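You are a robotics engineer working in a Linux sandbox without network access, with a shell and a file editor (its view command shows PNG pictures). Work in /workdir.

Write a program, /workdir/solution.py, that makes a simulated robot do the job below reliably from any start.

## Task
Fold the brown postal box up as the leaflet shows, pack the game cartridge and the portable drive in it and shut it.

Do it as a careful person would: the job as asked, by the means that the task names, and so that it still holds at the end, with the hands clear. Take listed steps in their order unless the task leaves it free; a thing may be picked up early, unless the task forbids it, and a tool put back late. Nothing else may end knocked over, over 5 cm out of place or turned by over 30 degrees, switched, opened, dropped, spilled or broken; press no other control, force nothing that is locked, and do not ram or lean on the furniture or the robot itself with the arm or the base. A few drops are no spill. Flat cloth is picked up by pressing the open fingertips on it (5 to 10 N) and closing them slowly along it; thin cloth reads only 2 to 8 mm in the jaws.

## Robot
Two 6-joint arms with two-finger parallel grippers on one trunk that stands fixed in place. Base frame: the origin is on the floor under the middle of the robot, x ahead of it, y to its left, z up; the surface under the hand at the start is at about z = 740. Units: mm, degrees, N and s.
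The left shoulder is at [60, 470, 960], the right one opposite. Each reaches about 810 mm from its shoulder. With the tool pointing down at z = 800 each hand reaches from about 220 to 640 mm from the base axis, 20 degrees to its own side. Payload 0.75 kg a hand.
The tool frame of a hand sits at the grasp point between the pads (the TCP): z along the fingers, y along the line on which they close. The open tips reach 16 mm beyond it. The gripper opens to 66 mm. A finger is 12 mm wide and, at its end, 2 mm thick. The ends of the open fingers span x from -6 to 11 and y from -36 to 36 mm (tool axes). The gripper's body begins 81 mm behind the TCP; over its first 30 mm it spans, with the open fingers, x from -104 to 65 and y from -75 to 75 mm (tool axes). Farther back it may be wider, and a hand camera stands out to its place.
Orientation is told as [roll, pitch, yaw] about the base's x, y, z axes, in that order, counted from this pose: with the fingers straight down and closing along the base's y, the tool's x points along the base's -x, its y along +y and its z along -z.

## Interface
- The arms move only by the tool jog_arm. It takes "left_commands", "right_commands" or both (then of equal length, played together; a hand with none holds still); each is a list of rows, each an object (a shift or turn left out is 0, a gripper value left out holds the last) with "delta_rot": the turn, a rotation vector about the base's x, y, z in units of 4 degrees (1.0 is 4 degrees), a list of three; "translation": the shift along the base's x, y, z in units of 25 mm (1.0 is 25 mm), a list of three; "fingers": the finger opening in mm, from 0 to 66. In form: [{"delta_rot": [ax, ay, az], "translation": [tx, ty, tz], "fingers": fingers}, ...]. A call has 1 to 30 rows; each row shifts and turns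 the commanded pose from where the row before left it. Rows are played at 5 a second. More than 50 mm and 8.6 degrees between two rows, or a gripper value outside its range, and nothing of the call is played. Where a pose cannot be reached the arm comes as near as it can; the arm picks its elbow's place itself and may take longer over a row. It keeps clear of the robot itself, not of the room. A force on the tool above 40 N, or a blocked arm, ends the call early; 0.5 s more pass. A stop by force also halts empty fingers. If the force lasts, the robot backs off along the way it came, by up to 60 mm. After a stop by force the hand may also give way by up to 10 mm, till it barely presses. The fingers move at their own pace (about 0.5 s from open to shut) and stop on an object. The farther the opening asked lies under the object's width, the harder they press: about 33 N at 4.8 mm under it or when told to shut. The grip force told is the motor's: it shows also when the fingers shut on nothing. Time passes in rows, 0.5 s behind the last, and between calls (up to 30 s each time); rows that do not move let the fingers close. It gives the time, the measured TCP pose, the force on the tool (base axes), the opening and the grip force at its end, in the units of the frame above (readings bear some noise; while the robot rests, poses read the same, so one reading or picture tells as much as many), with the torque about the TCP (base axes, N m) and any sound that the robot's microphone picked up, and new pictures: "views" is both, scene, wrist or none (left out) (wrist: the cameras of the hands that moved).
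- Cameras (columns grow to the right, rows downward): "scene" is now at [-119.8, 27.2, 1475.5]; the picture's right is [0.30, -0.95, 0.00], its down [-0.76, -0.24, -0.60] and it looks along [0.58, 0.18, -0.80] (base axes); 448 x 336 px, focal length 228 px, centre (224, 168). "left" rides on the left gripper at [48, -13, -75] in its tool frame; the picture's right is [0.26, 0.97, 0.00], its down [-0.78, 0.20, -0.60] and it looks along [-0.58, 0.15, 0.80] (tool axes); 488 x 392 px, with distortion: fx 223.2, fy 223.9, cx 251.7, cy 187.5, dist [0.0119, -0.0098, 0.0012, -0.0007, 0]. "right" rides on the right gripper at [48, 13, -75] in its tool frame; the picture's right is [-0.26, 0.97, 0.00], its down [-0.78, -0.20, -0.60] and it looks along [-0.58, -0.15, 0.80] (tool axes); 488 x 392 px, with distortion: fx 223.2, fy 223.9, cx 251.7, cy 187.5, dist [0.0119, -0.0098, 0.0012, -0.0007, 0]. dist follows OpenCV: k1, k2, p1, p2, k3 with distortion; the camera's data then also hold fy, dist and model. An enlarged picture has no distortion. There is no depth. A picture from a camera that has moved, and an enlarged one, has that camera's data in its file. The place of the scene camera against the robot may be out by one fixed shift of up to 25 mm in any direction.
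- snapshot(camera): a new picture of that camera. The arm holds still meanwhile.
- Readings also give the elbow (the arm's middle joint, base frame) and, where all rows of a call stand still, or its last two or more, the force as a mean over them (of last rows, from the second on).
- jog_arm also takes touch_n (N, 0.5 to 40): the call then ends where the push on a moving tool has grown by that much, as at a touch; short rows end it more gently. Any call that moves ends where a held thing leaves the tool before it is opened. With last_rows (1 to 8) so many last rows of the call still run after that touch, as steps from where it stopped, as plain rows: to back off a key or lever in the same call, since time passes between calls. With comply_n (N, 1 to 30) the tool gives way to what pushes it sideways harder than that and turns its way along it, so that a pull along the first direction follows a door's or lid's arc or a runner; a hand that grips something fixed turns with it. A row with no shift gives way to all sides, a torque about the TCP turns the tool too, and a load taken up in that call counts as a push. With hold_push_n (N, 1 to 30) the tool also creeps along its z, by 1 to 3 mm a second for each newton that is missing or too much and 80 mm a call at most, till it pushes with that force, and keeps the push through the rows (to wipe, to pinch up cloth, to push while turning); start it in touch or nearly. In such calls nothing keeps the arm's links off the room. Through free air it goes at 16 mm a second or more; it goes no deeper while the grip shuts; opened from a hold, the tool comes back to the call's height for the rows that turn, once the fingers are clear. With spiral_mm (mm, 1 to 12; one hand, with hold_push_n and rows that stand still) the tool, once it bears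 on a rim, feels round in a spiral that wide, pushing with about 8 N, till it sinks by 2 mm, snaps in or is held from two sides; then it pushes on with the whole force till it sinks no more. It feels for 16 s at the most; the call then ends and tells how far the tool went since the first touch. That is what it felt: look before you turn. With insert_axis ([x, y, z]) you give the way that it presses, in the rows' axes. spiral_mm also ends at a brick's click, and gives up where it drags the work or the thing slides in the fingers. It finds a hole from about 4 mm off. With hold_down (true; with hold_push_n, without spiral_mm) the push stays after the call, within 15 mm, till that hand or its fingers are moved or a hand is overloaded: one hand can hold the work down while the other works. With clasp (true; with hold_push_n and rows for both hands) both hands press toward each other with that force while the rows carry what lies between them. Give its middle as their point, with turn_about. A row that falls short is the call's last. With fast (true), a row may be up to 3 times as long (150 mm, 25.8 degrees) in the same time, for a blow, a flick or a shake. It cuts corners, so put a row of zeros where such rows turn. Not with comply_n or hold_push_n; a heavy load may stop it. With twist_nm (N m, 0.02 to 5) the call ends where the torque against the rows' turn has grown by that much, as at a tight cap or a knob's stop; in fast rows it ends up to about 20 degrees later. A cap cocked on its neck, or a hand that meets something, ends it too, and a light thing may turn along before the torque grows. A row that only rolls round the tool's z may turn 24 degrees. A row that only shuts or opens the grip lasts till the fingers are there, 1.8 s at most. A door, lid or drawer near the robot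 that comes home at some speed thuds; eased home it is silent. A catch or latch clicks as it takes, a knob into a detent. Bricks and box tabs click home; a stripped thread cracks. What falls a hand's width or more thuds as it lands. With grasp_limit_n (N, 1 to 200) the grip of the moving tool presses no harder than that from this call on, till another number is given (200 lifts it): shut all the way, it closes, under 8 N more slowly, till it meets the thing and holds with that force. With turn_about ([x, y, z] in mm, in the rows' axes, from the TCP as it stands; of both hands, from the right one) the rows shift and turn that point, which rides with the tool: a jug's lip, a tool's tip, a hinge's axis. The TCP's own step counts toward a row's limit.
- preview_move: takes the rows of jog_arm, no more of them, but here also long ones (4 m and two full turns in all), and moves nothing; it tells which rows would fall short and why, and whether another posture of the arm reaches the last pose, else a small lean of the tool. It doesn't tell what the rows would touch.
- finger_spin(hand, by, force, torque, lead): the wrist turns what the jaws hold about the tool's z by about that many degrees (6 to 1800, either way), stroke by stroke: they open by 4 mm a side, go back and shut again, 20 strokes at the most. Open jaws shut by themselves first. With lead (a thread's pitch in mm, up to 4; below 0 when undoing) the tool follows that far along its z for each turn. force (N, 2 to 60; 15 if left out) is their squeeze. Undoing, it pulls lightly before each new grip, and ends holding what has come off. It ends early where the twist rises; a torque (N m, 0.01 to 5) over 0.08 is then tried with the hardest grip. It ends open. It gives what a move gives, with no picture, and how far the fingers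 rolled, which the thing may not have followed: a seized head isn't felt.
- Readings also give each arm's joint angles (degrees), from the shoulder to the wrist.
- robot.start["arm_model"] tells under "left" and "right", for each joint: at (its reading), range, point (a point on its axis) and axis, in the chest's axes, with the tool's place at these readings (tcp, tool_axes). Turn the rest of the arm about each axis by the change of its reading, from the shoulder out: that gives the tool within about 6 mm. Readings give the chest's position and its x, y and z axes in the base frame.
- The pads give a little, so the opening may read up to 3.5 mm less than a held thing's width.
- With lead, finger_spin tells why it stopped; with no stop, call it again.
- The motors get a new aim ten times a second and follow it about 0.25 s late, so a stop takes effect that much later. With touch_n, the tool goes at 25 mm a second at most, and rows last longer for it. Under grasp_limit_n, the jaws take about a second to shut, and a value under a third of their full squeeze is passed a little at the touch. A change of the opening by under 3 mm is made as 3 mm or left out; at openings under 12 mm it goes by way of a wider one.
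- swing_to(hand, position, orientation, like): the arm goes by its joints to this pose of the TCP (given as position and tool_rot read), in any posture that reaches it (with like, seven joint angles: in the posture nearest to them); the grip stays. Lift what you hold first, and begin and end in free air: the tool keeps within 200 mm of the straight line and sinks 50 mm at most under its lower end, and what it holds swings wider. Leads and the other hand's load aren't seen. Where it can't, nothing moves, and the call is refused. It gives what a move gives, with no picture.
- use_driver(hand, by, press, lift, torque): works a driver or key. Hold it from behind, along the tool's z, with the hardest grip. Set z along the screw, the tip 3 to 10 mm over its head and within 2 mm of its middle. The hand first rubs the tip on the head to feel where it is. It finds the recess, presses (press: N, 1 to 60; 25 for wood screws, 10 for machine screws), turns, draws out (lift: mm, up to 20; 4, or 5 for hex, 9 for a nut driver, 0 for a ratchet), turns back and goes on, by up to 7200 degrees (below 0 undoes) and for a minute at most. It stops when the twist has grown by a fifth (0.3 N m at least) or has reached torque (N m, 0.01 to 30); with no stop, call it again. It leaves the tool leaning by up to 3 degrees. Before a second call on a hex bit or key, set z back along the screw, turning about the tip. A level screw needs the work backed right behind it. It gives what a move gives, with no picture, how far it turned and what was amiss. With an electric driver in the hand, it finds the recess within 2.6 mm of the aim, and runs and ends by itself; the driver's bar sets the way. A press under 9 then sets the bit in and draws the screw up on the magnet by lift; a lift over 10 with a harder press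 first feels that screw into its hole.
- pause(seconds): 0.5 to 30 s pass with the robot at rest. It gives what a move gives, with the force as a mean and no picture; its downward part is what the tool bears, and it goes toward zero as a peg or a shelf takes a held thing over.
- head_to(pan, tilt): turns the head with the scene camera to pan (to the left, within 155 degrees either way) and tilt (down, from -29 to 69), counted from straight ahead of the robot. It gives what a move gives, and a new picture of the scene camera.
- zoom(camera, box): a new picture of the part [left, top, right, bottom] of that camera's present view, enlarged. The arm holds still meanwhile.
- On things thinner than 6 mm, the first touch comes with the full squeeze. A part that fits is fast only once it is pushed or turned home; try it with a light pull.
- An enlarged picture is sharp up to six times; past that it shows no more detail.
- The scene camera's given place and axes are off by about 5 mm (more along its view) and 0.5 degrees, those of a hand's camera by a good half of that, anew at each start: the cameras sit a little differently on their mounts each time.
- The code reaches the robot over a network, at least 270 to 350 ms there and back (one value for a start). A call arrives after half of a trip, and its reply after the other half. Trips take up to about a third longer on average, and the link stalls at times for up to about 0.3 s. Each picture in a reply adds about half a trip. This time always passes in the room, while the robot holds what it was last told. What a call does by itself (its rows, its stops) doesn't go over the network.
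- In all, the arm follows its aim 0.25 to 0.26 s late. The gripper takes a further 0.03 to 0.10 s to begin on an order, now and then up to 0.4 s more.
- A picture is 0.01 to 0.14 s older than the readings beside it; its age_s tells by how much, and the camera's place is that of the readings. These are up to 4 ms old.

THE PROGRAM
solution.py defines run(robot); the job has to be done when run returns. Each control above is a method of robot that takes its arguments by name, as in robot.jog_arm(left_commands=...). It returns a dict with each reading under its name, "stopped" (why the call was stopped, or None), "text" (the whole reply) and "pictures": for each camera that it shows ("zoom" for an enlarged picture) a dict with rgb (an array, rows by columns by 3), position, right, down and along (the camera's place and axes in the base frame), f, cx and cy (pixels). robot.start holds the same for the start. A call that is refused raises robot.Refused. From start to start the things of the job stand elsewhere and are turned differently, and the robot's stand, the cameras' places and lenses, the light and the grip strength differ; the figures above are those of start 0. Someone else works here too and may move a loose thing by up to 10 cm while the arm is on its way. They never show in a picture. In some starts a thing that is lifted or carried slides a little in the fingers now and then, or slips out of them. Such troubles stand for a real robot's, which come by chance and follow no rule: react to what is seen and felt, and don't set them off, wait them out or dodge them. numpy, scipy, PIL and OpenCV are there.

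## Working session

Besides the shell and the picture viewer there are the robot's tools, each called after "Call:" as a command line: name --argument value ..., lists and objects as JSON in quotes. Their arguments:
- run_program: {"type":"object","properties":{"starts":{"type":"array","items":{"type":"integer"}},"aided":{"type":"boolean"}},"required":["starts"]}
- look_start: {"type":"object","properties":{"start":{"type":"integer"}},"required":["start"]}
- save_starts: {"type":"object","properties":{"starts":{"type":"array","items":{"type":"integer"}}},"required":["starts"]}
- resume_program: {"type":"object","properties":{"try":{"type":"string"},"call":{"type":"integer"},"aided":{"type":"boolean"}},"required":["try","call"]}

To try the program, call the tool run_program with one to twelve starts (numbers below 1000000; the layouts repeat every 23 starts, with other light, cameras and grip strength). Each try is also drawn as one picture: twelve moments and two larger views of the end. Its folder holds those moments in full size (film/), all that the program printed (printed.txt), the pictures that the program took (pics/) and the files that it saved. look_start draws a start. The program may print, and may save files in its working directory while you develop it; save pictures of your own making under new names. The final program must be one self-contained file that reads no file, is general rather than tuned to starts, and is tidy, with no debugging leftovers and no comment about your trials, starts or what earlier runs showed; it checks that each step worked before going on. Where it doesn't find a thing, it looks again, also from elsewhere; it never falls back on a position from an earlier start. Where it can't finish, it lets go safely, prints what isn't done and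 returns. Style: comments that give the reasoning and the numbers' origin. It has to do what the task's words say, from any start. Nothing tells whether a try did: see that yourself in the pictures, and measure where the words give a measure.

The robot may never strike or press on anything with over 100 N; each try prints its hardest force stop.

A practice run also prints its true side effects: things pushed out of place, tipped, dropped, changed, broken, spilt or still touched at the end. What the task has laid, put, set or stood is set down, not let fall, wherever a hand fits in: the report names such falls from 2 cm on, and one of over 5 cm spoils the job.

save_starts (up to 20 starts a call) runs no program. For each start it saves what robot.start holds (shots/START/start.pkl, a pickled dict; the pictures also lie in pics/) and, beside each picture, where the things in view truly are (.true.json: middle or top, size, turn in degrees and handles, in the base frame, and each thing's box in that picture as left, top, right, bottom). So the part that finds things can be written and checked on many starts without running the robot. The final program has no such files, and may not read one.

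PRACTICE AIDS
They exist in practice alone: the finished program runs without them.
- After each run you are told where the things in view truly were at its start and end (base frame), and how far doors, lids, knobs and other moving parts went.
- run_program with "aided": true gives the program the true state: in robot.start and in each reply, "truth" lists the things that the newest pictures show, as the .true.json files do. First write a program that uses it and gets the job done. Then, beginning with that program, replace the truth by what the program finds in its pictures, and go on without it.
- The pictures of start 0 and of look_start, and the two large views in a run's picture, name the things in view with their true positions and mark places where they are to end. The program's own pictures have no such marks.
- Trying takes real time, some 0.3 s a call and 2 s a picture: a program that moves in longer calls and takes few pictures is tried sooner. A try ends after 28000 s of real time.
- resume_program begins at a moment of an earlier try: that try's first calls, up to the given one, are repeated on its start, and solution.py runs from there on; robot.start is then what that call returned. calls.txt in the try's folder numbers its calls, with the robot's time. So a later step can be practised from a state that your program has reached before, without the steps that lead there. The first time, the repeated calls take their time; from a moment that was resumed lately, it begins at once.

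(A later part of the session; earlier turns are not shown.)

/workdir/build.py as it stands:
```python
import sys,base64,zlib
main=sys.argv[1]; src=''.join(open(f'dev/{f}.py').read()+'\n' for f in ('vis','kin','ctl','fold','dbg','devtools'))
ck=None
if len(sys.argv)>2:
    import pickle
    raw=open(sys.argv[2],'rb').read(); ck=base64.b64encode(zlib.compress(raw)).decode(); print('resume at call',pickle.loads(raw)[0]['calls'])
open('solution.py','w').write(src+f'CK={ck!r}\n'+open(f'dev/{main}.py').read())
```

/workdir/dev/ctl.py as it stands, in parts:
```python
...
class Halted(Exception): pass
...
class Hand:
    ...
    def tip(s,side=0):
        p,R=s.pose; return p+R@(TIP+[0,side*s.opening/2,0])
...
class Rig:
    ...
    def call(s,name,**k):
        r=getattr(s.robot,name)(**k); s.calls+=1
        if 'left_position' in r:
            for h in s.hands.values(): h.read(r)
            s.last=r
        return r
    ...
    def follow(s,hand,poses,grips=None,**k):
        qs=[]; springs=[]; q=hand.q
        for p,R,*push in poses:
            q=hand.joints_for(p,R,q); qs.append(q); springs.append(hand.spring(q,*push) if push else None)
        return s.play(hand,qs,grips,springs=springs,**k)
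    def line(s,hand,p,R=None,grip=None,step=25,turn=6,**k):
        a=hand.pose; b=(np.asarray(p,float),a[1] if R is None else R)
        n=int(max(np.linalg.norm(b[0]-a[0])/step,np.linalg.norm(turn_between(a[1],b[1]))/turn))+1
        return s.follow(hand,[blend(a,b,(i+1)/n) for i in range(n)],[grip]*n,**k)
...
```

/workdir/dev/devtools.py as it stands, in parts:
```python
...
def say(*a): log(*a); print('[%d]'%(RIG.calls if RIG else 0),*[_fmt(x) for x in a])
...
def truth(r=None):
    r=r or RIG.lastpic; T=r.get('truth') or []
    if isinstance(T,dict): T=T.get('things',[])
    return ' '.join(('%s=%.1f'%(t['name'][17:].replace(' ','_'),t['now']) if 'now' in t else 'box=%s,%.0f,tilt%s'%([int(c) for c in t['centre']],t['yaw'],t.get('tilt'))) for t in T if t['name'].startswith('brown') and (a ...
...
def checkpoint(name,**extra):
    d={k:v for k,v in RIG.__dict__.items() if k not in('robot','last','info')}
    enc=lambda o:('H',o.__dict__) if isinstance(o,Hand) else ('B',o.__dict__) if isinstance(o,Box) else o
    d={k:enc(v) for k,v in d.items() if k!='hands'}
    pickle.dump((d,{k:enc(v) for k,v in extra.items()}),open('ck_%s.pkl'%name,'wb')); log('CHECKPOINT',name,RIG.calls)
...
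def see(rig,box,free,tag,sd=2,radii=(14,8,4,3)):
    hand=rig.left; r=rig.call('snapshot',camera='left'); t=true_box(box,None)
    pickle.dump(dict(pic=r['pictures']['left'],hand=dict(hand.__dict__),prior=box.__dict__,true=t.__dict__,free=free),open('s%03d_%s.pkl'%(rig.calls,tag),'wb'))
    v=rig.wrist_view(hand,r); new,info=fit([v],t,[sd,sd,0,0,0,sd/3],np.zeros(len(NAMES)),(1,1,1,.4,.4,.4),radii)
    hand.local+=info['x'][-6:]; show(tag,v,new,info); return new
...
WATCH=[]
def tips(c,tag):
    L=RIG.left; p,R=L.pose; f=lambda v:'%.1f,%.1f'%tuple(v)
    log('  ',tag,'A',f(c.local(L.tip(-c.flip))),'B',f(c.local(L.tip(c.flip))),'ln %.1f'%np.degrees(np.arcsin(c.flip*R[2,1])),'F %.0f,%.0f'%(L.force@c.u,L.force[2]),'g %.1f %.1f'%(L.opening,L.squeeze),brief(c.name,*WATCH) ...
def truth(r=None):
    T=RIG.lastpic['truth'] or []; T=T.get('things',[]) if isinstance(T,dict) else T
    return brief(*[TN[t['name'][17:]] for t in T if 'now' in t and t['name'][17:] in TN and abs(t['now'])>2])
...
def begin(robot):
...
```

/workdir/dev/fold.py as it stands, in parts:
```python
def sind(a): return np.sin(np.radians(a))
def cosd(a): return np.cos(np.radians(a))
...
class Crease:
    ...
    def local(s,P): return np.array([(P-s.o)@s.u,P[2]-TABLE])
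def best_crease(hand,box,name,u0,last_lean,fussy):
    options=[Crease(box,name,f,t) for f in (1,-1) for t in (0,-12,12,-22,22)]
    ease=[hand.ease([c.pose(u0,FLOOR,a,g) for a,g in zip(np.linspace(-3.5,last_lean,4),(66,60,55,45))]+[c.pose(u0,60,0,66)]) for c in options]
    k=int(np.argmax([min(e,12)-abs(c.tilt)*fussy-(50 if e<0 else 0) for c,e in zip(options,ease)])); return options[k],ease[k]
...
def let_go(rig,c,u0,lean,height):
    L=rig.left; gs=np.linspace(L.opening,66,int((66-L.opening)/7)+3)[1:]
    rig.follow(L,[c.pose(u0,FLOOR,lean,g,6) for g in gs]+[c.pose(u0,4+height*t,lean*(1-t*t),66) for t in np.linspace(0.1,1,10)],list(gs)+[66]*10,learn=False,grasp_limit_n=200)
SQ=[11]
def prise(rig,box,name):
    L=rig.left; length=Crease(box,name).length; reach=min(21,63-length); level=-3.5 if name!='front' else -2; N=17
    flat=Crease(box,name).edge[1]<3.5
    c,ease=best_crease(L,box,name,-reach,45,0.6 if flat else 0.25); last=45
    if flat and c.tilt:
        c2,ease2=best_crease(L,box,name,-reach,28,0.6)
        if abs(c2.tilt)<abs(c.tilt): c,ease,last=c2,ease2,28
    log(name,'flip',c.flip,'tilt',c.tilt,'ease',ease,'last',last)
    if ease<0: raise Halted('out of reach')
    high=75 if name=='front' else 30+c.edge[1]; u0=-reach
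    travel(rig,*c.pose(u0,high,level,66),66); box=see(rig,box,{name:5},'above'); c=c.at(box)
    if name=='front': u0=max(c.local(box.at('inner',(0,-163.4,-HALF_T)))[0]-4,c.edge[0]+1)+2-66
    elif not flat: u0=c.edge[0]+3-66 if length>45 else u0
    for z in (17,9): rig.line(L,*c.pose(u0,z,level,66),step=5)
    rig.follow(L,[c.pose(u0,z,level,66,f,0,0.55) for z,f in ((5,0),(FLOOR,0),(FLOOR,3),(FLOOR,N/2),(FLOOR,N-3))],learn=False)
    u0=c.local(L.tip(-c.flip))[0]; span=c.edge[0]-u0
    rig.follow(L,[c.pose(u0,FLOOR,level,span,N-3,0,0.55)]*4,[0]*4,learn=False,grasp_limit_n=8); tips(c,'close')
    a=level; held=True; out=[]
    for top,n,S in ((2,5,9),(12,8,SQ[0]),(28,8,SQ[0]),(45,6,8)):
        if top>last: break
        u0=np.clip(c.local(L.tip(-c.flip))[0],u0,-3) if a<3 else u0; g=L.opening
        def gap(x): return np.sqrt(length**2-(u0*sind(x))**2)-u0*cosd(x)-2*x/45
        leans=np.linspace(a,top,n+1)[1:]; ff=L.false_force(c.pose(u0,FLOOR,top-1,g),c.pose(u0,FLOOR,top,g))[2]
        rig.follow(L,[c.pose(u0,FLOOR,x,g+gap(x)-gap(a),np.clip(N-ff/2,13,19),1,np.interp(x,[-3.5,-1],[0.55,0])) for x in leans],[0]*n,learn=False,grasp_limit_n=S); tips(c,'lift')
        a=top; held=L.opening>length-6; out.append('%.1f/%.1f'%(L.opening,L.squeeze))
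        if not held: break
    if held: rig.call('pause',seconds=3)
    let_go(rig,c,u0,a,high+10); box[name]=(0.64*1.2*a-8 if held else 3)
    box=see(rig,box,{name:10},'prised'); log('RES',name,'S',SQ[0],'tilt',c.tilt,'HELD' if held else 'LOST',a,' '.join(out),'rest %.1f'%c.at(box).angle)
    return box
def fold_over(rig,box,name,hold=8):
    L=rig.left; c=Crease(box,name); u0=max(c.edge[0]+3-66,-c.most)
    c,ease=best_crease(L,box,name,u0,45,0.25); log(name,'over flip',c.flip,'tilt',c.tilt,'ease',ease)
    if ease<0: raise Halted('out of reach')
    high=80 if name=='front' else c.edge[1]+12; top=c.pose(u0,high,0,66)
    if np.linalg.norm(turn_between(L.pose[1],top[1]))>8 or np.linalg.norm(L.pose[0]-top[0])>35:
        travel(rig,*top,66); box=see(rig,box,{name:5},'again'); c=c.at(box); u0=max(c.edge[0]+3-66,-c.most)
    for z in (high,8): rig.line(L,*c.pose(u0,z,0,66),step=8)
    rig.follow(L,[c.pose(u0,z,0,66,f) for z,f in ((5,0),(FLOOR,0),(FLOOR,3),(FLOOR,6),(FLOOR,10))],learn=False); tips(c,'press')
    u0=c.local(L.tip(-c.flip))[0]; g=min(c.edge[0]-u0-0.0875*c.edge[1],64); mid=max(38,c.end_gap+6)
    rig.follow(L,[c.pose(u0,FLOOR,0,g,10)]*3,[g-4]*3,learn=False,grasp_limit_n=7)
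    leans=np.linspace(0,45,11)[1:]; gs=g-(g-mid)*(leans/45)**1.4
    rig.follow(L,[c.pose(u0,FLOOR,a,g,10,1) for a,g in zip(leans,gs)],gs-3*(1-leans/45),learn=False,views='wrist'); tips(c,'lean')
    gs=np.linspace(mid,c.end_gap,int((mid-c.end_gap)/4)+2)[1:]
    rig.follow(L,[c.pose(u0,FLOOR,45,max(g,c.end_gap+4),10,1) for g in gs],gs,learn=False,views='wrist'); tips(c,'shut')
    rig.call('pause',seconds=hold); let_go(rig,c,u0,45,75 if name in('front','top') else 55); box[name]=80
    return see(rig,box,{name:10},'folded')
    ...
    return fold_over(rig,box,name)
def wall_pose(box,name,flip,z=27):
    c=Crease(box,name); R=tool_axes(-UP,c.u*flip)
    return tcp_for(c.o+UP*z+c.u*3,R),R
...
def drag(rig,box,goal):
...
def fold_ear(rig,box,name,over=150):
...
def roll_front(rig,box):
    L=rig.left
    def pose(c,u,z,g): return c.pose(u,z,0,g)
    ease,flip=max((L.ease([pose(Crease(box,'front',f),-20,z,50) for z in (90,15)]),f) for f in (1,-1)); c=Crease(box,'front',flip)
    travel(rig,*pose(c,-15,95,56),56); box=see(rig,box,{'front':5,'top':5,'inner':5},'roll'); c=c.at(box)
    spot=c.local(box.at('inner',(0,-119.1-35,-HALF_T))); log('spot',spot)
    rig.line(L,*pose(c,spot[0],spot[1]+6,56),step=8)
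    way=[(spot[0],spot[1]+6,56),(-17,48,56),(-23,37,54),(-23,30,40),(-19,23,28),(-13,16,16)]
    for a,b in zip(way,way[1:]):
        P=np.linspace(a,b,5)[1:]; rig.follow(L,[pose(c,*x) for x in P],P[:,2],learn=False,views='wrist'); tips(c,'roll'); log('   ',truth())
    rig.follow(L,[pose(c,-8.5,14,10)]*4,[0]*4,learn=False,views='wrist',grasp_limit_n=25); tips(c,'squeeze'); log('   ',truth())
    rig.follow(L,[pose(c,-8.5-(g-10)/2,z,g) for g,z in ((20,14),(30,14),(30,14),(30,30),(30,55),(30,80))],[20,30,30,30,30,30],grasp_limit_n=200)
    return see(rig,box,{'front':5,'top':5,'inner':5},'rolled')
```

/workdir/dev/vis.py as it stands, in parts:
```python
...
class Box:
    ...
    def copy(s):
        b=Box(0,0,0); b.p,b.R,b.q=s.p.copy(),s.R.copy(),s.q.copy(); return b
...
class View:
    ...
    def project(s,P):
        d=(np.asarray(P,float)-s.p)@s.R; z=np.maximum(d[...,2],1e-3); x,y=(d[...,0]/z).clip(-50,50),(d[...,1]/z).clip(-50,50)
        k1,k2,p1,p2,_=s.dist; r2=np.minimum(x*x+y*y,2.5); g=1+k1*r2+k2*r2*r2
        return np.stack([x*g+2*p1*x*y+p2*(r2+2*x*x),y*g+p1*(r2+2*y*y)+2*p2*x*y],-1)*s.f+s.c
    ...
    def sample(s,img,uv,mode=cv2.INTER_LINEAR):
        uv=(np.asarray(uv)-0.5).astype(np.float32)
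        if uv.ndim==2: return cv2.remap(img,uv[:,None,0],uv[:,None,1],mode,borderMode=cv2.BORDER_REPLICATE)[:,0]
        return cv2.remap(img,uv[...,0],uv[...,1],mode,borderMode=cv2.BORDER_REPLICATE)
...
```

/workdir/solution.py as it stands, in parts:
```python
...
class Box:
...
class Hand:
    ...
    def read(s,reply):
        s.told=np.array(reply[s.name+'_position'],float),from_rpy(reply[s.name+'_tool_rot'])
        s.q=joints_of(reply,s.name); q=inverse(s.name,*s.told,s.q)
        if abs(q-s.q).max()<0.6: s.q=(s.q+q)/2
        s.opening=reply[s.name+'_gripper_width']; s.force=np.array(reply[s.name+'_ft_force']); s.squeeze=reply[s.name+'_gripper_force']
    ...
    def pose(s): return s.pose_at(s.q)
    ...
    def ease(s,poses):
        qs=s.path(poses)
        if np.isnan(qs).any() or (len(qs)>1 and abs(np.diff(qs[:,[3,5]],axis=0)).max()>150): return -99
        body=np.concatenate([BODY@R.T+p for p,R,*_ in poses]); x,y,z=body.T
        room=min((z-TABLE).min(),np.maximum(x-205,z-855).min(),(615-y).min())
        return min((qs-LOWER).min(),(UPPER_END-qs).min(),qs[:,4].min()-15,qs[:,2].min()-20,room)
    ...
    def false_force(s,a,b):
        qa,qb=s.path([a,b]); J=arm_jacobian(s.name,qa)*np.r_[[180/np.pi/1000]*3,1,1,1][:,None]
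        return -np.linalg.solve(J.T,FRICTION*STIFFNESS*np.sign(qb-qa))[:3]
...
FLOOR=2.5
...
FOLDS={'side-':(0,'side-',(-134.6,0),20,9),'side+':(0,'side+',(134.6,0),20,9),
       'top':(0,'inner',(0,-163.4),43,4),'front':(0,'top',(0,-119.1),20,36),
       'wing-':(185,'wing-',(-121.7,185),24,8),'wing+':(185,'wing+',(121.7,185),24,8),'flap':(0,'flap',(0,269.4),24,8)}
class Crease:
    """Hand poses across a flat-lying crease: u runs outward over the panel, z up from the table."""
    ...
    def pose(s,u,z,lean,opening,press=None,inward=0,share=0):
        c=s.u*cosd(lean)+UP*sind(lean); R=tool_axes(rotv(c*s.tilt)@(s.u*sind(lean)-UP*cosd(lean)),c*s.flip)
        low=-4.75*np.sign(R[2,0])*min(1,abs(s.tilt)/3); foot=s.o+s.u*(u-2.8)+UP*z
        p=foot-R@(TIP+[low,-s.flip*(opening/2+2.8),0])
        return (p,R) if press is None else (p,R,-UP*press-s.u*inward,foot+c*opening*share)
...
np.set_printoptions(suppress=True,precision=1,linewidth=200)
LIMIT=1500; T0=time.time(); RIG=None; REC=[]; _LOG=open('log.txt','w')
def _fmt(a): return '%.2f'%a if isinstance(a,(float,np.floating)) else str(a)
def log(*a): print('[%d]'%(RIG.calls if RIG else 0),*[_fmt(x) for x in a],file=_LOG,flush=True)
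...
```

```bash
cd /workdir; sed -n '/side+ flip/,$p' runs/048_start8/log.txt | head -48 | cut -c1-150; echo; sed -n '/side+ flip/,$p' runs/048_start0/log.txt | head -16 | cut -c1-150; echo; tail -12 runs/048_start4/log.txt | cut -c1-150; cat runs/048_start8/calls.txt | sed -n '80,100p' | cut -c1-100
```

```text
[53] side+ flip -1 tilt -12 ease 11.96 last 45
[58] see above 275 0.97 [402.2 306.3] -43.2 | T (402,308,742,-43,t0) side-=82.3 
[62]    close A -6.4,3.7 B 49.5,1.0 ln -2.7 F 8,12 g 56.0 6.0 
[63]    lift A -6.4,3.2 B 48.8,5.0 ln 1.8 F 5,16 g 55.3 7.8 
[64]    lift A -7.3,3.5 B 46.2,14.3 ln 11.3 F 12,14 g 54.6 8.6 
[65]    lift A 1.5,4.3 B 1.5,4.3 ln 25.6 F 1,6 g 0.0 0.5 
[67] see prised 274 0.99 [400.6 309. ] -44.0 | T (401,310,741,-44,t0) side+=2.3 side-=81.8 
[67] RES side+ S 11 tilt -12 LOST 28 55.3/7.8 54.6/8.6 0.0/0.5 rest 2.3
[67] side+ flip -1 tilt -12 ease 11.97 last 45
[69] see above 272 0.97 [400.7 308.8] -44.0 | T (401,310,741,-44,t0) side+=2.3 side-=81.8 
[73]    close A -7.5,4.0 B 49.3,1.2 ln -2.8 F 9,10 g 56.9 6.8 
[74]    lift A -7.5,3.8 B 49.0,5.1 ln 1.4 F 9,19 g 56.5 8.3 
[75]    lift A -8.2,4.1 B 46.5,14.9 ln 11.1 F 11,14 g 55.8 9.5 
[76]    lift A -6.2,4.7 B 32.4,24.8 ln 27.3 F 8,13 g 43.7 0.1 
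[77]    lift A -6.5,5.0 B -6.5,5.0 ln 41.6 F 5,6 g 0.0 0.1 
[79] see prised 278 0.98 [397.  319.6] -47.3 | T (397,321,741,-47,t0) side+=11.4 side-=81.6 
[79] RES side+ S 11 tilt -12 LOST 45 56.5/8.3 55.8/9.5 43.7/0.1 0.0/0.1 rest 11.4
[79] side+ flip -1 tilt -12 ease 13.92 last 45
[81] see above 290 0.98 [397.8 319.8] -47.2 | T (397,321,741,-47,t0) side+=11.4 side-=81.6 
[85]    close A -8.6,3.1 B 48.7,0.4 ln -2.7 F 10,12 g 57.4 7.5 
[86]    lift A -8.9,2.8 B 47.9,4.2 ln 1.5 F 8,17 g 56.9 6.7 
[87]    lift A -6.3,3.1 B 44.0,13.5 ln 11.7 F 13,13 g 51.4 9.0 
[88]    lift A -9.9,3.7 B 29.8,24.2 ln 27.3 F 12,12 g 44.8 10.3 
[89]    lift A -11.6,4.1 B 20.1,34.6 ln 43.7 F 7,17 g 44.0 8.7 
[92] see prised 271 0.97 [394.4 332.5] -50.3 | T (394,334,741,-50,t0) side+=30.2 side-=81.5 
[92] RES side+ S 11 tilt -12 HELD 45 56.9/6.7 51.4/9.0 44.8/10.3 44.0/8.7 rest 30.2
[92] side+ over flip -1 tilt -12 ease 16.02
[95]    press A -19.7,3.5 B 46.3,3.9 ln 0.4 F 5,14 g 66.0 0.1 
[97]    lean A -21.4,5.2 B 6.9,32.7 ln 44.1 F 7,12 g 39.5 5.9 (393,342,741,-53,t0) side+=87.5 
[98]    shut A -23.8,4.8 B 4.1,33.1 ln 45.4 F 7,24 g 39.8 7.1 (393,342,741,-53,t0) side+=91.4 
[101] see folded 264 0.94 [392.2 341.3] -52.8 | T (392,343,741,-53,t0) side+=53.3 side-=81.3 
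[101] drag side- 1 1 15
[106] see wall 163 0.76 [392.2 344.6] -53.0 | T (392,343,741,-53,t0) side-=81.3 side+=53.3 
[112] see dragged 158 0.82 [400.6 307.5] -43.5 | T (402,306,742,-43,t0) side-=82.3 side+=53.0 
[112] CHECKPOINT sides 112
[112] front ear- flip 1 6.72
[117] see ear 159 0.94 [401.9 306.2] -42.9 | T (402,306,742,-43,t0) side-=82.3 side+=53.0 
[125] see eared 173 0.99 [401.  325.9] -32.0 | T (401,326,742,-32,t0) front ear-=81.5 side-=81.9 side+=52.9 
[125] back ear- flip -1 10.53
[129] see ear 128 0.99 [402.1 327.4] -32.1 | T (401,326,742,-32,t0) side-=81.9 front ear-=81.5 side+=52.9 
[137] see eared 256 0.93 [386.1 319. ] -42.0 | T (386,318,742,-42,t0) back ear-=82.2 side-=81.7 front ear-=81.5 side+=52.9 
[137] back ear+ flip 1 -99
[137] HALT out of reach

[50] side+ flip -1 tilt -12 ease 7.50 last 45
[55] see above 204 0.97 [404.6 312.1] -40.3 | T (404,312,741,-40,t0) side-=83.1 
[59]    close A -6.7,3.4 B 49.8,0.7 ln -2.7 F 9,14 g 56.6 6.5 
[60]    lift A -6.9,2.9 B 49.3,4.7 ln 1.8 F 8,16 g 56.3 5.6 
[61]    lift A -0.2,3.1 B 17.7,6.3 ln 10.1 F -1,18 g 18.2 0.3 
[63] see prised 260 0.96 [402.6 312.1] -37.4 | T (402,312,741,-37,t0) side-=82.5 
[63] RES side+ S 9 tilt -12 LOST 12 56.3/5.6 18.2/0.3 rest 1.2
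[63] side+ flip -1 tilt -12 ease 5.84 last 45
[65] see above 206 0.97 [402.2 311.7] -37.4 | T (402,312,741,-37,t0) side-=82.5 
[69]    close A -9.9,3.8 B 48.6,1.0 ln -2.8 F 10,12 g 58.6 6.0 
[70]    lift A -10.2,3.4 B 43.5,4.9 ln 1.6 F 3,18 g 53.8 0.0 
[71]    lift A -5.5,3.5 B 12.7,6.8 ln 10.1 F -1,18 g 18.6 1.5 
[73] see prised 265 0.97 [400.1 315.5] -37.3 | T (400,316,741,-37,t0) side-=82.3 
[73] RES side+ S 9 tilt -12 LOST 12 53.8/0.0 18.6/1.5 rest 0.9
[73] side+ flip -1 tilt -12 ease 5.76 last 45
[75] see above 205 0.96 [400.2 315.3] -37.3 | T (400,316,741,-37,t0) side-=82.3 

[14] see above 207 1.00 [434.3 272.9] -90.9 | T (434,273,741,-91,t0) 
[18]    close A -4.4,2.3 B 50.7,-0.3 ln -2.8 F 3,19 g 55.2 5.7 
[19]    lift A -2.3,3.0 B 49.6,5.0 ln 2.2 F 2,10 g 51.9 5.6 
[20]    lift A 0.3,2.8 B 47.5,12.0 ln 11.1 F 6,18 g 48.1 11.0 
[21]    lift A 0.8,3.0 B 41.7,22.9 ln 25.9 F 10,22 g 45.5 11.9 
[22]    lift A -0.4,3.7 B 33.4,33.5 ln 41.3 F 13,26 g 45.1 8.0 
[25] see prised 196 0.99 [438.5 271.4] -88.3 | T (438,271,741,-88,t0) side-=20.7 
[25] RES side- S 13 tilt 0 HELD 45 51.9/5.6 48.1/11.0 45.5/11.9 45.1/8.0 rest 20.7
[25] side- over flip 1 tilt 0 ease 21.24
[28]    press A -17.2,2.5 B 48.8,2.7 ln 0.2 F -1,11 g 66.0 0.1 
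[30]    lean A -15.8,3.8 B 18.5,35.5 ln 42.6 F 14,26 g 46.8 6.2 (439,269,741,-87,t0) side-=76.2 
[31] HALT stopped in row 7 (left hand): the force on the tool passed its limit at 40 N (the readings are from after the stop); the commanded pose is n
80 165.1 s jog_arm
81 165.4 s snapshot
82 167.7 s jog_arm
83 168.9 s jog_arm
84 170.8 s jog_arm
85 172.5 s jog_arm
86 174.5 s jog_arm
87 177.4 s jog_arm
88 180.2 s jog_arm
89 182.3 s jog_arm
90 186.1 s pause
91 190.0 s jog_arm
92 190.4 s snapshot
93 192.4 s jog_arm
94 194.2 s jog_arm
95 196.1 s jog_arm
96 197.6 s jog_arm
97 200.7 s jog_arm
98 203.4 s jog_arm
99 212.4 s pause
100 216.3 s jog_arm
```

```bash
cd /workdir; ls -l --time-style=full-iso runs/046*/log.txt | awk '{print $7}' | cut -c1-8 | tr '\n' ' '; cat > u.py <<'E'
src=open('/workdir/solution.py').read().replace("open('log.txt','w')","open('/tmp/log.txt','w')"); exec(src)
import pickle
st=pickle.load(open('/workdir/shots/0/start.pkl','rb')); L=Hand('left',st)
E
python3 - <<'E'
exec(open('/workdir/u.py').read())
def e0(b,n): 
    return max((L.ease([c.pose(-18,FLOOR,a,g) for a,g in zip(np.linspace(-3.5,45,6),(66,62,60,55,45,10))]+[c.pose(-18,60,0,66)]),c.flip) for c in (Crease(b,n,1,0),Crease(b,n,-1,0)))
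for W in [(x,y,w) for w in (-85,-70,-55,-43,-20,0) for x,y in ((370,330),(400,310),(400,350),(430,320))]:
    b=Box(*W); o=[]
    for n in FOLDS:
        e,f=e0(b,n); c=Crease(b,n,f,0); o.append('%s %.0f(%.0f)'%(n,e,L.false_force(c.pose(-15,FLOOR,9,60),c.pose(-15,FLOOR,10,60))[2]))
    print(W,*o,sep=' | ')
E
```

```text
22:10:50 22:10:01 22:09:55 22:09:43 22:10:34 22:10:17 22:09:55 22:10:04 (370, 330, -85) | side- 13(8) | side+ 14(-6) | top -22(9) | front 1(8) | wing- 10(5) | wing+ 14(-5) | flap 1(-5)
(400, 310, -85) | side- 17(7) | side+ 16(-6) | top -17(8) | front 10(7) | wing- 2(5) | wing+ 2(-4) | flap -99(-4)
(400, 350, -85) | side- 17(7) | side+ 18(-6) | top -17(9) | front 8(8) | wing- 5(5) | wing+ 8(-4) | flap -9(-4)
(430, 320, -85) | side- 20(7) | side+ 20(-6) | top 8(8) | front 13(7) | wing- -9(4) | wing+ -99(-4) | flap -99(-4)
(370, 330, -70) | side- 9(8) | side+ 8(-6) | top -22(9) | front -6(8) | wing- 11(5) | wing+ 14(-5) | flap 7(-5)
(400, 310, -70) | side- 12(7) | side+ 10(-6) | top -21(8) | front 13(7) | wing- 4(5) | wing+ 4(-4) | flap 4(-4)
(400, 350, -70) | side- 12(8) | side+ 11(-6) | top -21(8) | front 11(7) | wing- 7(5) | wing+ 8(-4) | flap 6(-5)
(430, 320, -70) | side- 16(7) | side+ 13(-5) | top 7(7) | front 15(7) | wing- -5(5) | wing+ -99(-4) | flap -99(-4)
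(370, 330, -55) | side- 5(9) | side+ 1(-6) | top -22(8) | front -1(8) | wing- -4(6) | wing+ 17(-5) | flap 12(-5)
(400, 310, -55) | side- 9(8) | side+ 4(-6) | top -11(7) | front 17(7) | wing- 8(5) | wing+ 9(-5) | flap 15(-5)
(400, 350, -55) | side- 8(8) | side+ 5(-6) | top -11(8) | front 14(7) | wing- -24(5) | wing+ 11(-5) | flap 12(-5)
(430, 320, -55) | side- 12(7) | side+ 5(-5) | top 18(7) | front 19(7) | wing- 1(5) | wing+ -3(-4) | flap 6(-4)
(370, 330, -43) | side- -10(9) | side+ -99(-6) | top -22(8) | front 10(7) | wing- -18(6) | wing+ 13(-5) | flap 3(-5)
(400, 310, -43) | side- 6(8) | side+ -99(-6) | top 7(7) | front 20(7) | wing- 2(6) | wing+ 13(-5) | flap 20(-5)
(400, 350, -43) | side- 6(8) | side+ -0(-6) | top 7(7) | front 17(7) | wing- -38(6) | wing+ -1(-5) | flap -17(-5)
(430, 320, -43) | side- 9(7) | side+ -2(-5) | top 22(7) | front 22(6) | wing- -8(5) | wing+ 6(-4) | flap 13(-5)
(370, 330, -20) | side- -22(9) | side+ -99(-6) | top 19(-7) | front 19(-7) | wing- -8(8) | wing+ -16(-6) | flap -44(-6)
(400, 310, -20) | side- 3(8) | side+ -99(-6) | top 23(-6) | front 23(-6) | wing- 10(7) | wing+ -1(-5) | flap -24(-6)
(400, 350, -20) | side- 3(8) | side+ -99(-6) | top 22(-7) | front 21(-7) | wing- -28(7) | wing+ -36(-5) | flap -64(-6)
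(430, 320, -20) | side- 8(7) | side+ -99(-5) | top 24(-6) | front 24(-6) | wing- 2(7) | wing+ -6(-5) | flap -34(-5)
(370, 330, 0) | side- -17(9) | side+ -2(-6) | top 15(-6) | front 15(-7) | wing- -13(10) | wing+ -99(-7) | flap -43(-8)
(400, 310, 0) | side- 8(8) | side+ 1(-6) | top 18(-6) | front 19(-6) | wing- 2(9) | wing+ -99(-6) | flap -23(-7)
(400, 350, 0) | side- 5(8) | side+ -99(-6) | top 19(-6) | front 19(-6) | wing- 2(9) | wing+ -99(-6) | flap -63(-7)
(430, 320, 0) | side- 10(7) | side+ -1(-5) | top 22(-5) | front 23(-6) | wing- 5(8) | wing+ -99(-6) | flap -33(-7)
```

```bash
cd /workdir; python3 - <<'E'
s=open('dev/fold.py').read()
s=s.replace("""    rig.follow(L,[c.pose(u0,FLOOR,level,span,N-3,0,0.55)]*4,[0]*4,learn=False,grasp_limit_n=8); tips(c,'close')""",
"""    rig.follow(L,[c.pose(u0,FLOOR,level,span,N-3,f,0.55) for f in (3,6,8,8)],[0]*4,learn=False,grasp_limit_n=6.5); tips(c,'close')""")
s=s.replace("for top,n,S in ((2,5,9),","for top,n,S in ((2,7,8),")
s=s.replace("np.clip(N-ff/2,13,19),1,np.interp(x,[-3.5,-1],[0.55,0]))","N-2-0.15*ff,np.interp(x,[-1,2],[7,2]),np.interp(x,[-3.5,-1],[0.55,0]))")
s=s.replace("u0=np.clip(c.local(L.tip(-c.flip))[0],u0,-3) if a<3 else u0; g=L.opening","u0=min(c.local(L.tip(-c.flip))[0],-3) if a<3 else u0; g=L.opening")
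s=s.replace("        if not held: break\n","        if not held or top==12 and L.opening<length: break\n")
i=s.index("    u0=c.local(L.tip(-c.flip))[0]; g=min(c.edge[0]"); j=s.index("def wall_pose")
s=s[:i]+'''    u0=c.local(L.tip(-c.flip))[0]; leans=np.linspace(0,45,11)
    slant=np.degrees(np.arcsin(np.minimum((c.edge[1]-2-u0*sind(leans))/c.length,1))); slant=np.minimum(slant,max(slant[0],58))
    if name=='front': slant=np.minimum(slant,93-leans)
    gs=np.minimum(c.length*cosd(slant)-u0*cosd(leans)-0.0875*c.edge[1]+1.5*sind(slant)-2*leans/45,64)
    rig.follow(L,[c.pose(u0,FLOOR,0,gs[0],12)]*3,[gs[0]-5]*3,learn=False,grasp_limit_n=5)
    rig.follow(L,[c.pose(u0,FLOOR,a,g,12,1) for a,g in zip(leans[1:],gs[1:])],gs[1:]-3,learn=False); tips(c,'lean %.0f %.1f'%(slant[-1],gs[-1]))
    done=slant[-1]>49 and name!='front'
    if done:
        gs=np.linspace(min(L.opening,gs[-1]+2),c.end_gap,int((gs[-1]-c.end_gap)/4)+3)[1:]
        for part in (gs[:2],gs[2:]):
            rig.follow(L,[c.pose(u0,FLOOR,45,max(g,c.end_gap+4),12,1) for g in part],part,learn=False,grasp_limit_n=7); tips(c,'shut')
            if L.opening>part[-1]+5: break
    rig.call('pause',seconds=hold if done or name=='front' else 1); let_go(rig,c,u0,45,75 if name in('front','top') else 55); box[name]=80 if done else 50
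    return see(rig,box,{name:10},'folded')
def raise_panel(rig,box,name,rest):
    for _ in range(8):
        angle=Crease(box,name).angle
        if angle>rest: return box
        try: box=prise(rig,box,name) if angle<15 else fold_over(rig,box,name)
        except Halted as e:
            log('RES halted',e); L=rig.left; rig.line(L,L.pose[0]+[0,0,6],grip=66,grasp_limit_n=200); rig.line(L,L.pose[0]+[0,0,70]); box=see(rig,box,{name:10},'halted')
    raise Halted('not raised')
'''+s[j:]
s=s.replace("learn=False,views='wrist'); tips(c,'roll'); log('   ',truth())","learn=False,views='wrist'); tips(c,'roll')").replace("tips(c,'squeeze'); log('   ',truth())","tips(c,'squeeze')")
open('dev/fold.py','w').write(s)
E
cat > dev/p1.py <<'E'
LIMIT=1300
def run(robot):
    rig,ex=begin(robot); box=ex['box']; L=rig.left; SQ[0]=10
    try:
        names=sorted(('side-','side+'),key=lambda n:-(lambda c,e:min(e,12)-abs(c.tilt)*0.6+2*(n=='side-'))(*best_crease(L,box,n,-15,45,0.6)))
        box=raise_panel(rig,box,names[0],76); box=drag(rig,box,Box(400,335,-78))
        box=raise_panel(rig,box,names[1],76); goal=Box(422,312,-45); box=drag(rig,box,goal)
        checkpoint('sides',box=box)
        for name in ('front ear-','back ear-','back ear+','front ear+'): box=fold_ear(rig,box,name)
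        box=drag(rig,box,goal); checkpoint('ears',box=box); WATCH[:]=['inner']
        box=raise_panel(rig,box,'top',88); checkpoint('vee',box=box); WATCH[:]=['top','inner','front ear-','side-']
        box=raise_panel(rig,box,'front',50); checkpoint('front',box=box)
        box=roll_front(rig,box); checkpoint('rolled',box=box)
    except Halted as e: say('HALT',e)
E
python3 build.py p1; python3 - <<'E'
exec(open('/workdir/u.py').read())
ims=[]
for k in (0,4,6,12,17,18):
    st=pickle.load(open(f'/workdir/shots/{k}/start.pkl','rb')); v=View(st['pictures']['scene'])
    X,Y=np.meshgrid(np.arange(900,100,-2.),np.arange(750,-200,-2.),indexing='ij'); P=np.stack([X,Y,X*0+741],-1)
    im=v.sample(v.rgb,v.project(P)).astype(np.uint8).copy()
    for x in range(200,900,100): im[(900-x)//2,::4]=(255,0,0)
    for y in range(0,700,200): im[::4,(750-y)//2]=(255,0,0)
    ims.append(im)
cv2.imwrite('/workdir/pics/a.png',np.vstack([np.hstack(ims[:3]),np.hstack(ims[3:])])[...,::-1])
E
```

```text
(no output)
```

View /workdir/pics/a.png

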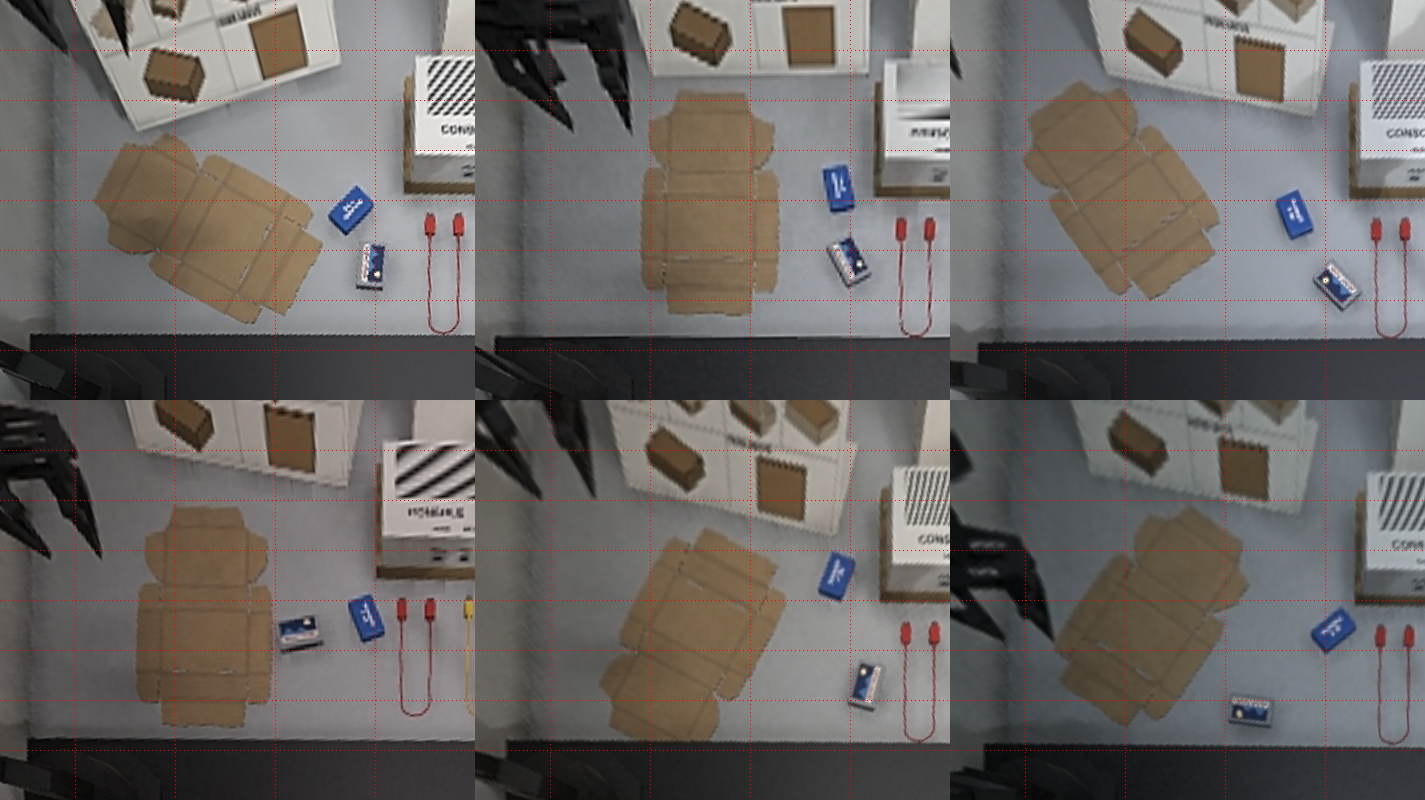

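```bash
cd /workdir; python3 - <<'E'
exec(open('/workdir/u.py').read())
ims=[]
for k in range(24):
    st=pickle.load(open(f'/workdir/shots/{k%23}/start.pkl','rb')); v=View(st['pictures']['scene'])
    X,Y=np.meshgrid(np.arange(820,160,-3.),np.arange(660,-120,-3.),indexing='ij'); P=np.stack([X,Y,X*0+741],-1)
    im=v.sample(v.rgb,v.project(P)).astype(np.uint8).copy()
    for x in (600,650): im[(820-x)//3,::4]=(255,0,0)
    for y in range(0,700,200): im[::4,(660-y)//3]=(255,0,0)
    cv2.putText(im,str(k),(3,210),0,.6,(255,255,0),1); ims.append(im)
cv2.imwrite('/workdir/pics/a.png',np.vstack([np.hstack(ims[i:i+6]) for i in range(0,24,6)])[...,::-1])
E
```

```text
(no output)
```

View /workdir/pics/a.png

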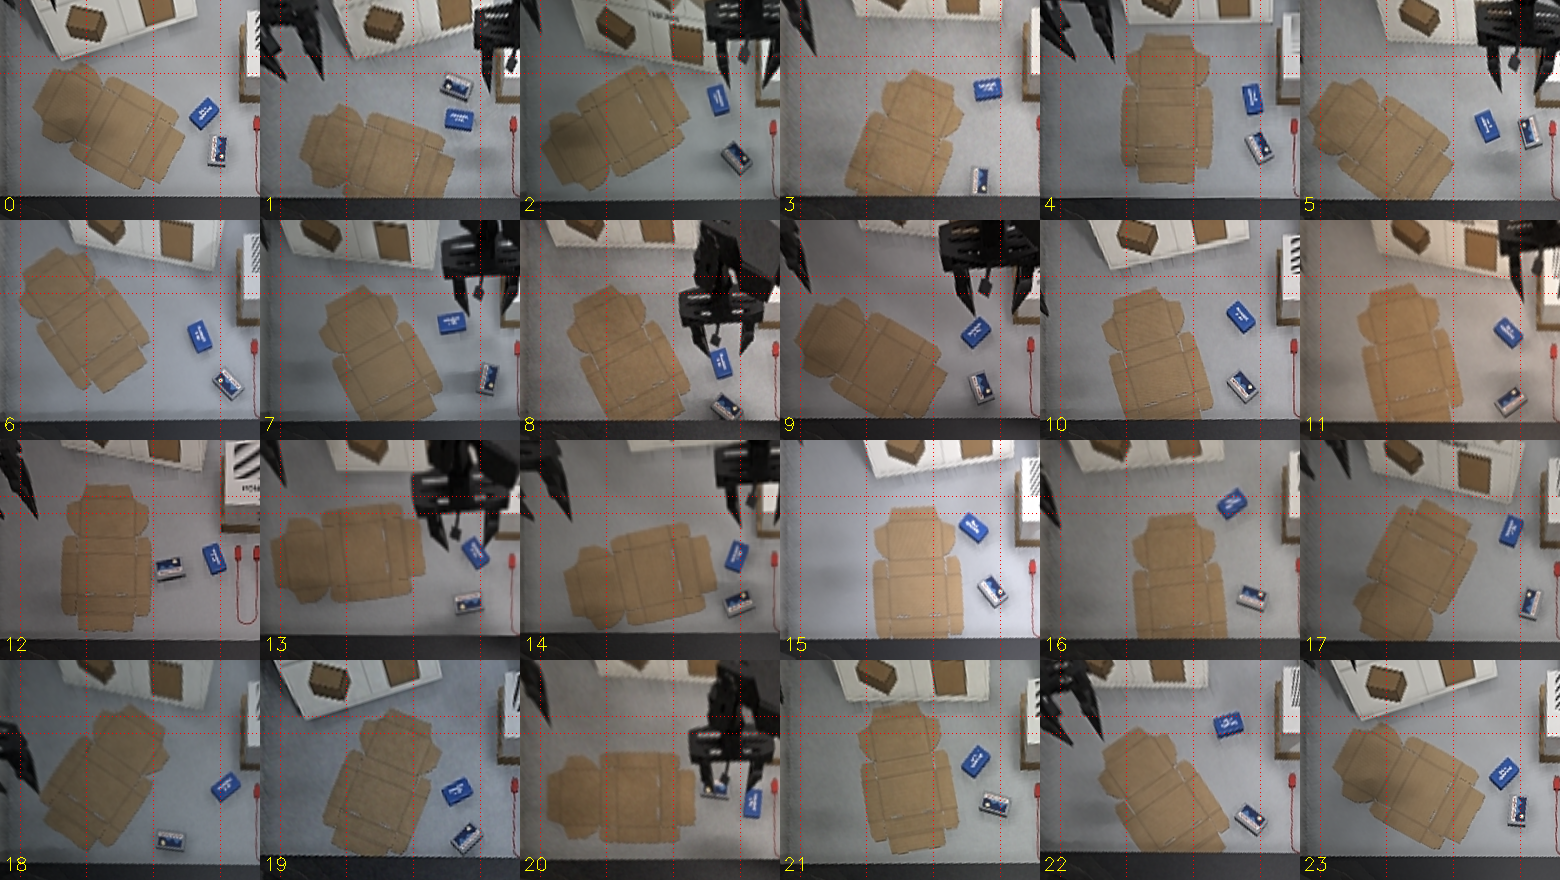

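```bash
cd /workdir; ls; ls runs | tail -5; wc -l dev/*.py; cat build.py; cat dev/p1.py
```

```text
build.py
cal20.pkl
dev
feas.py
geo.py
last.sh
log.txt
mont.py
pics
runs
shots
solution.py
start0
t.py
tab.py
u.py
047_start9
048_start0
048_start2
048_start4
048_start8
   41 dev/base.py
  140 dev/ctl.py
   13 dev/dbg.py
   91 dev/devtools.py
   24 dev/e1.py
   20 dev/e2.py
   22 dev/e3.py
  150 dev/fold.py
   97 dev/fold_045.py
   70 dev/fold_old.py
   32 dev/kin.py
   14 dev/p1.py
   22 dev/p2.py
   40 dev/p3.py
   29 dev/u.py
  242 dev/vis.py
 1047 total
import sys,base64,zlib
main=sys.argv[1]; src=''.join(open(f'dev/{f}.py').read()+'\n' for f in ('vis','kin','ctl','fold','dbg','devtools'))
ck=None
if len(sys.argv)>2:
    import pickle
    raw=open(sys.argv[2],'rb').read(); ck=base64.b64encode(zlib.compress(raw)).decode(); print('resume at call',pickle.loads(raw)[0]['calls'])
open('solution.py','w').write(src+f'CK={ck!r}\n'+open(f'dev/{main}.py').read())
LIMIT=1300
def run(robot):
    rig,ex=begin(robot); box=ex['box']; L=rig.left; SQ[0]=10
    try:
        names=sorted(('side-','side+'),key=lambda n:-(lambda c,e:min(e,12)-abs(c.tilt)*0.6+2*(n=='side-'))(*best_crease(L,box,n,-15,45,0.6)))
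        box=raise_panel(rig,box,names[0],76); box=drag(rig,box,Box(400,335,-78))
        box=raise_panel(rig,box,names[1],76); goal=Box(422,312,-45); box=drag(rig,box,goal)
        checkpoint('sides',box=box)
        for name in ('front ear-','back ear-','back ear+','front ear+'): box=fold_ear(rig,box,name)
        box=drag(rig,box,goal); checkpoint('ears',box=box); WATCH[:]=['inner']
        box=raise_panel(rig,box,'top',88); checkpoint('vee',box=box); WATCH[:]=['top','inner','front ear-','side-']
        box=raise_panel(rig,box,'front',50); checkpoint('front',box=box)
        box=roll_front(rig,box); checkpoint('rolled',box=box)
    except Halted as e: say('HALT',e)
```

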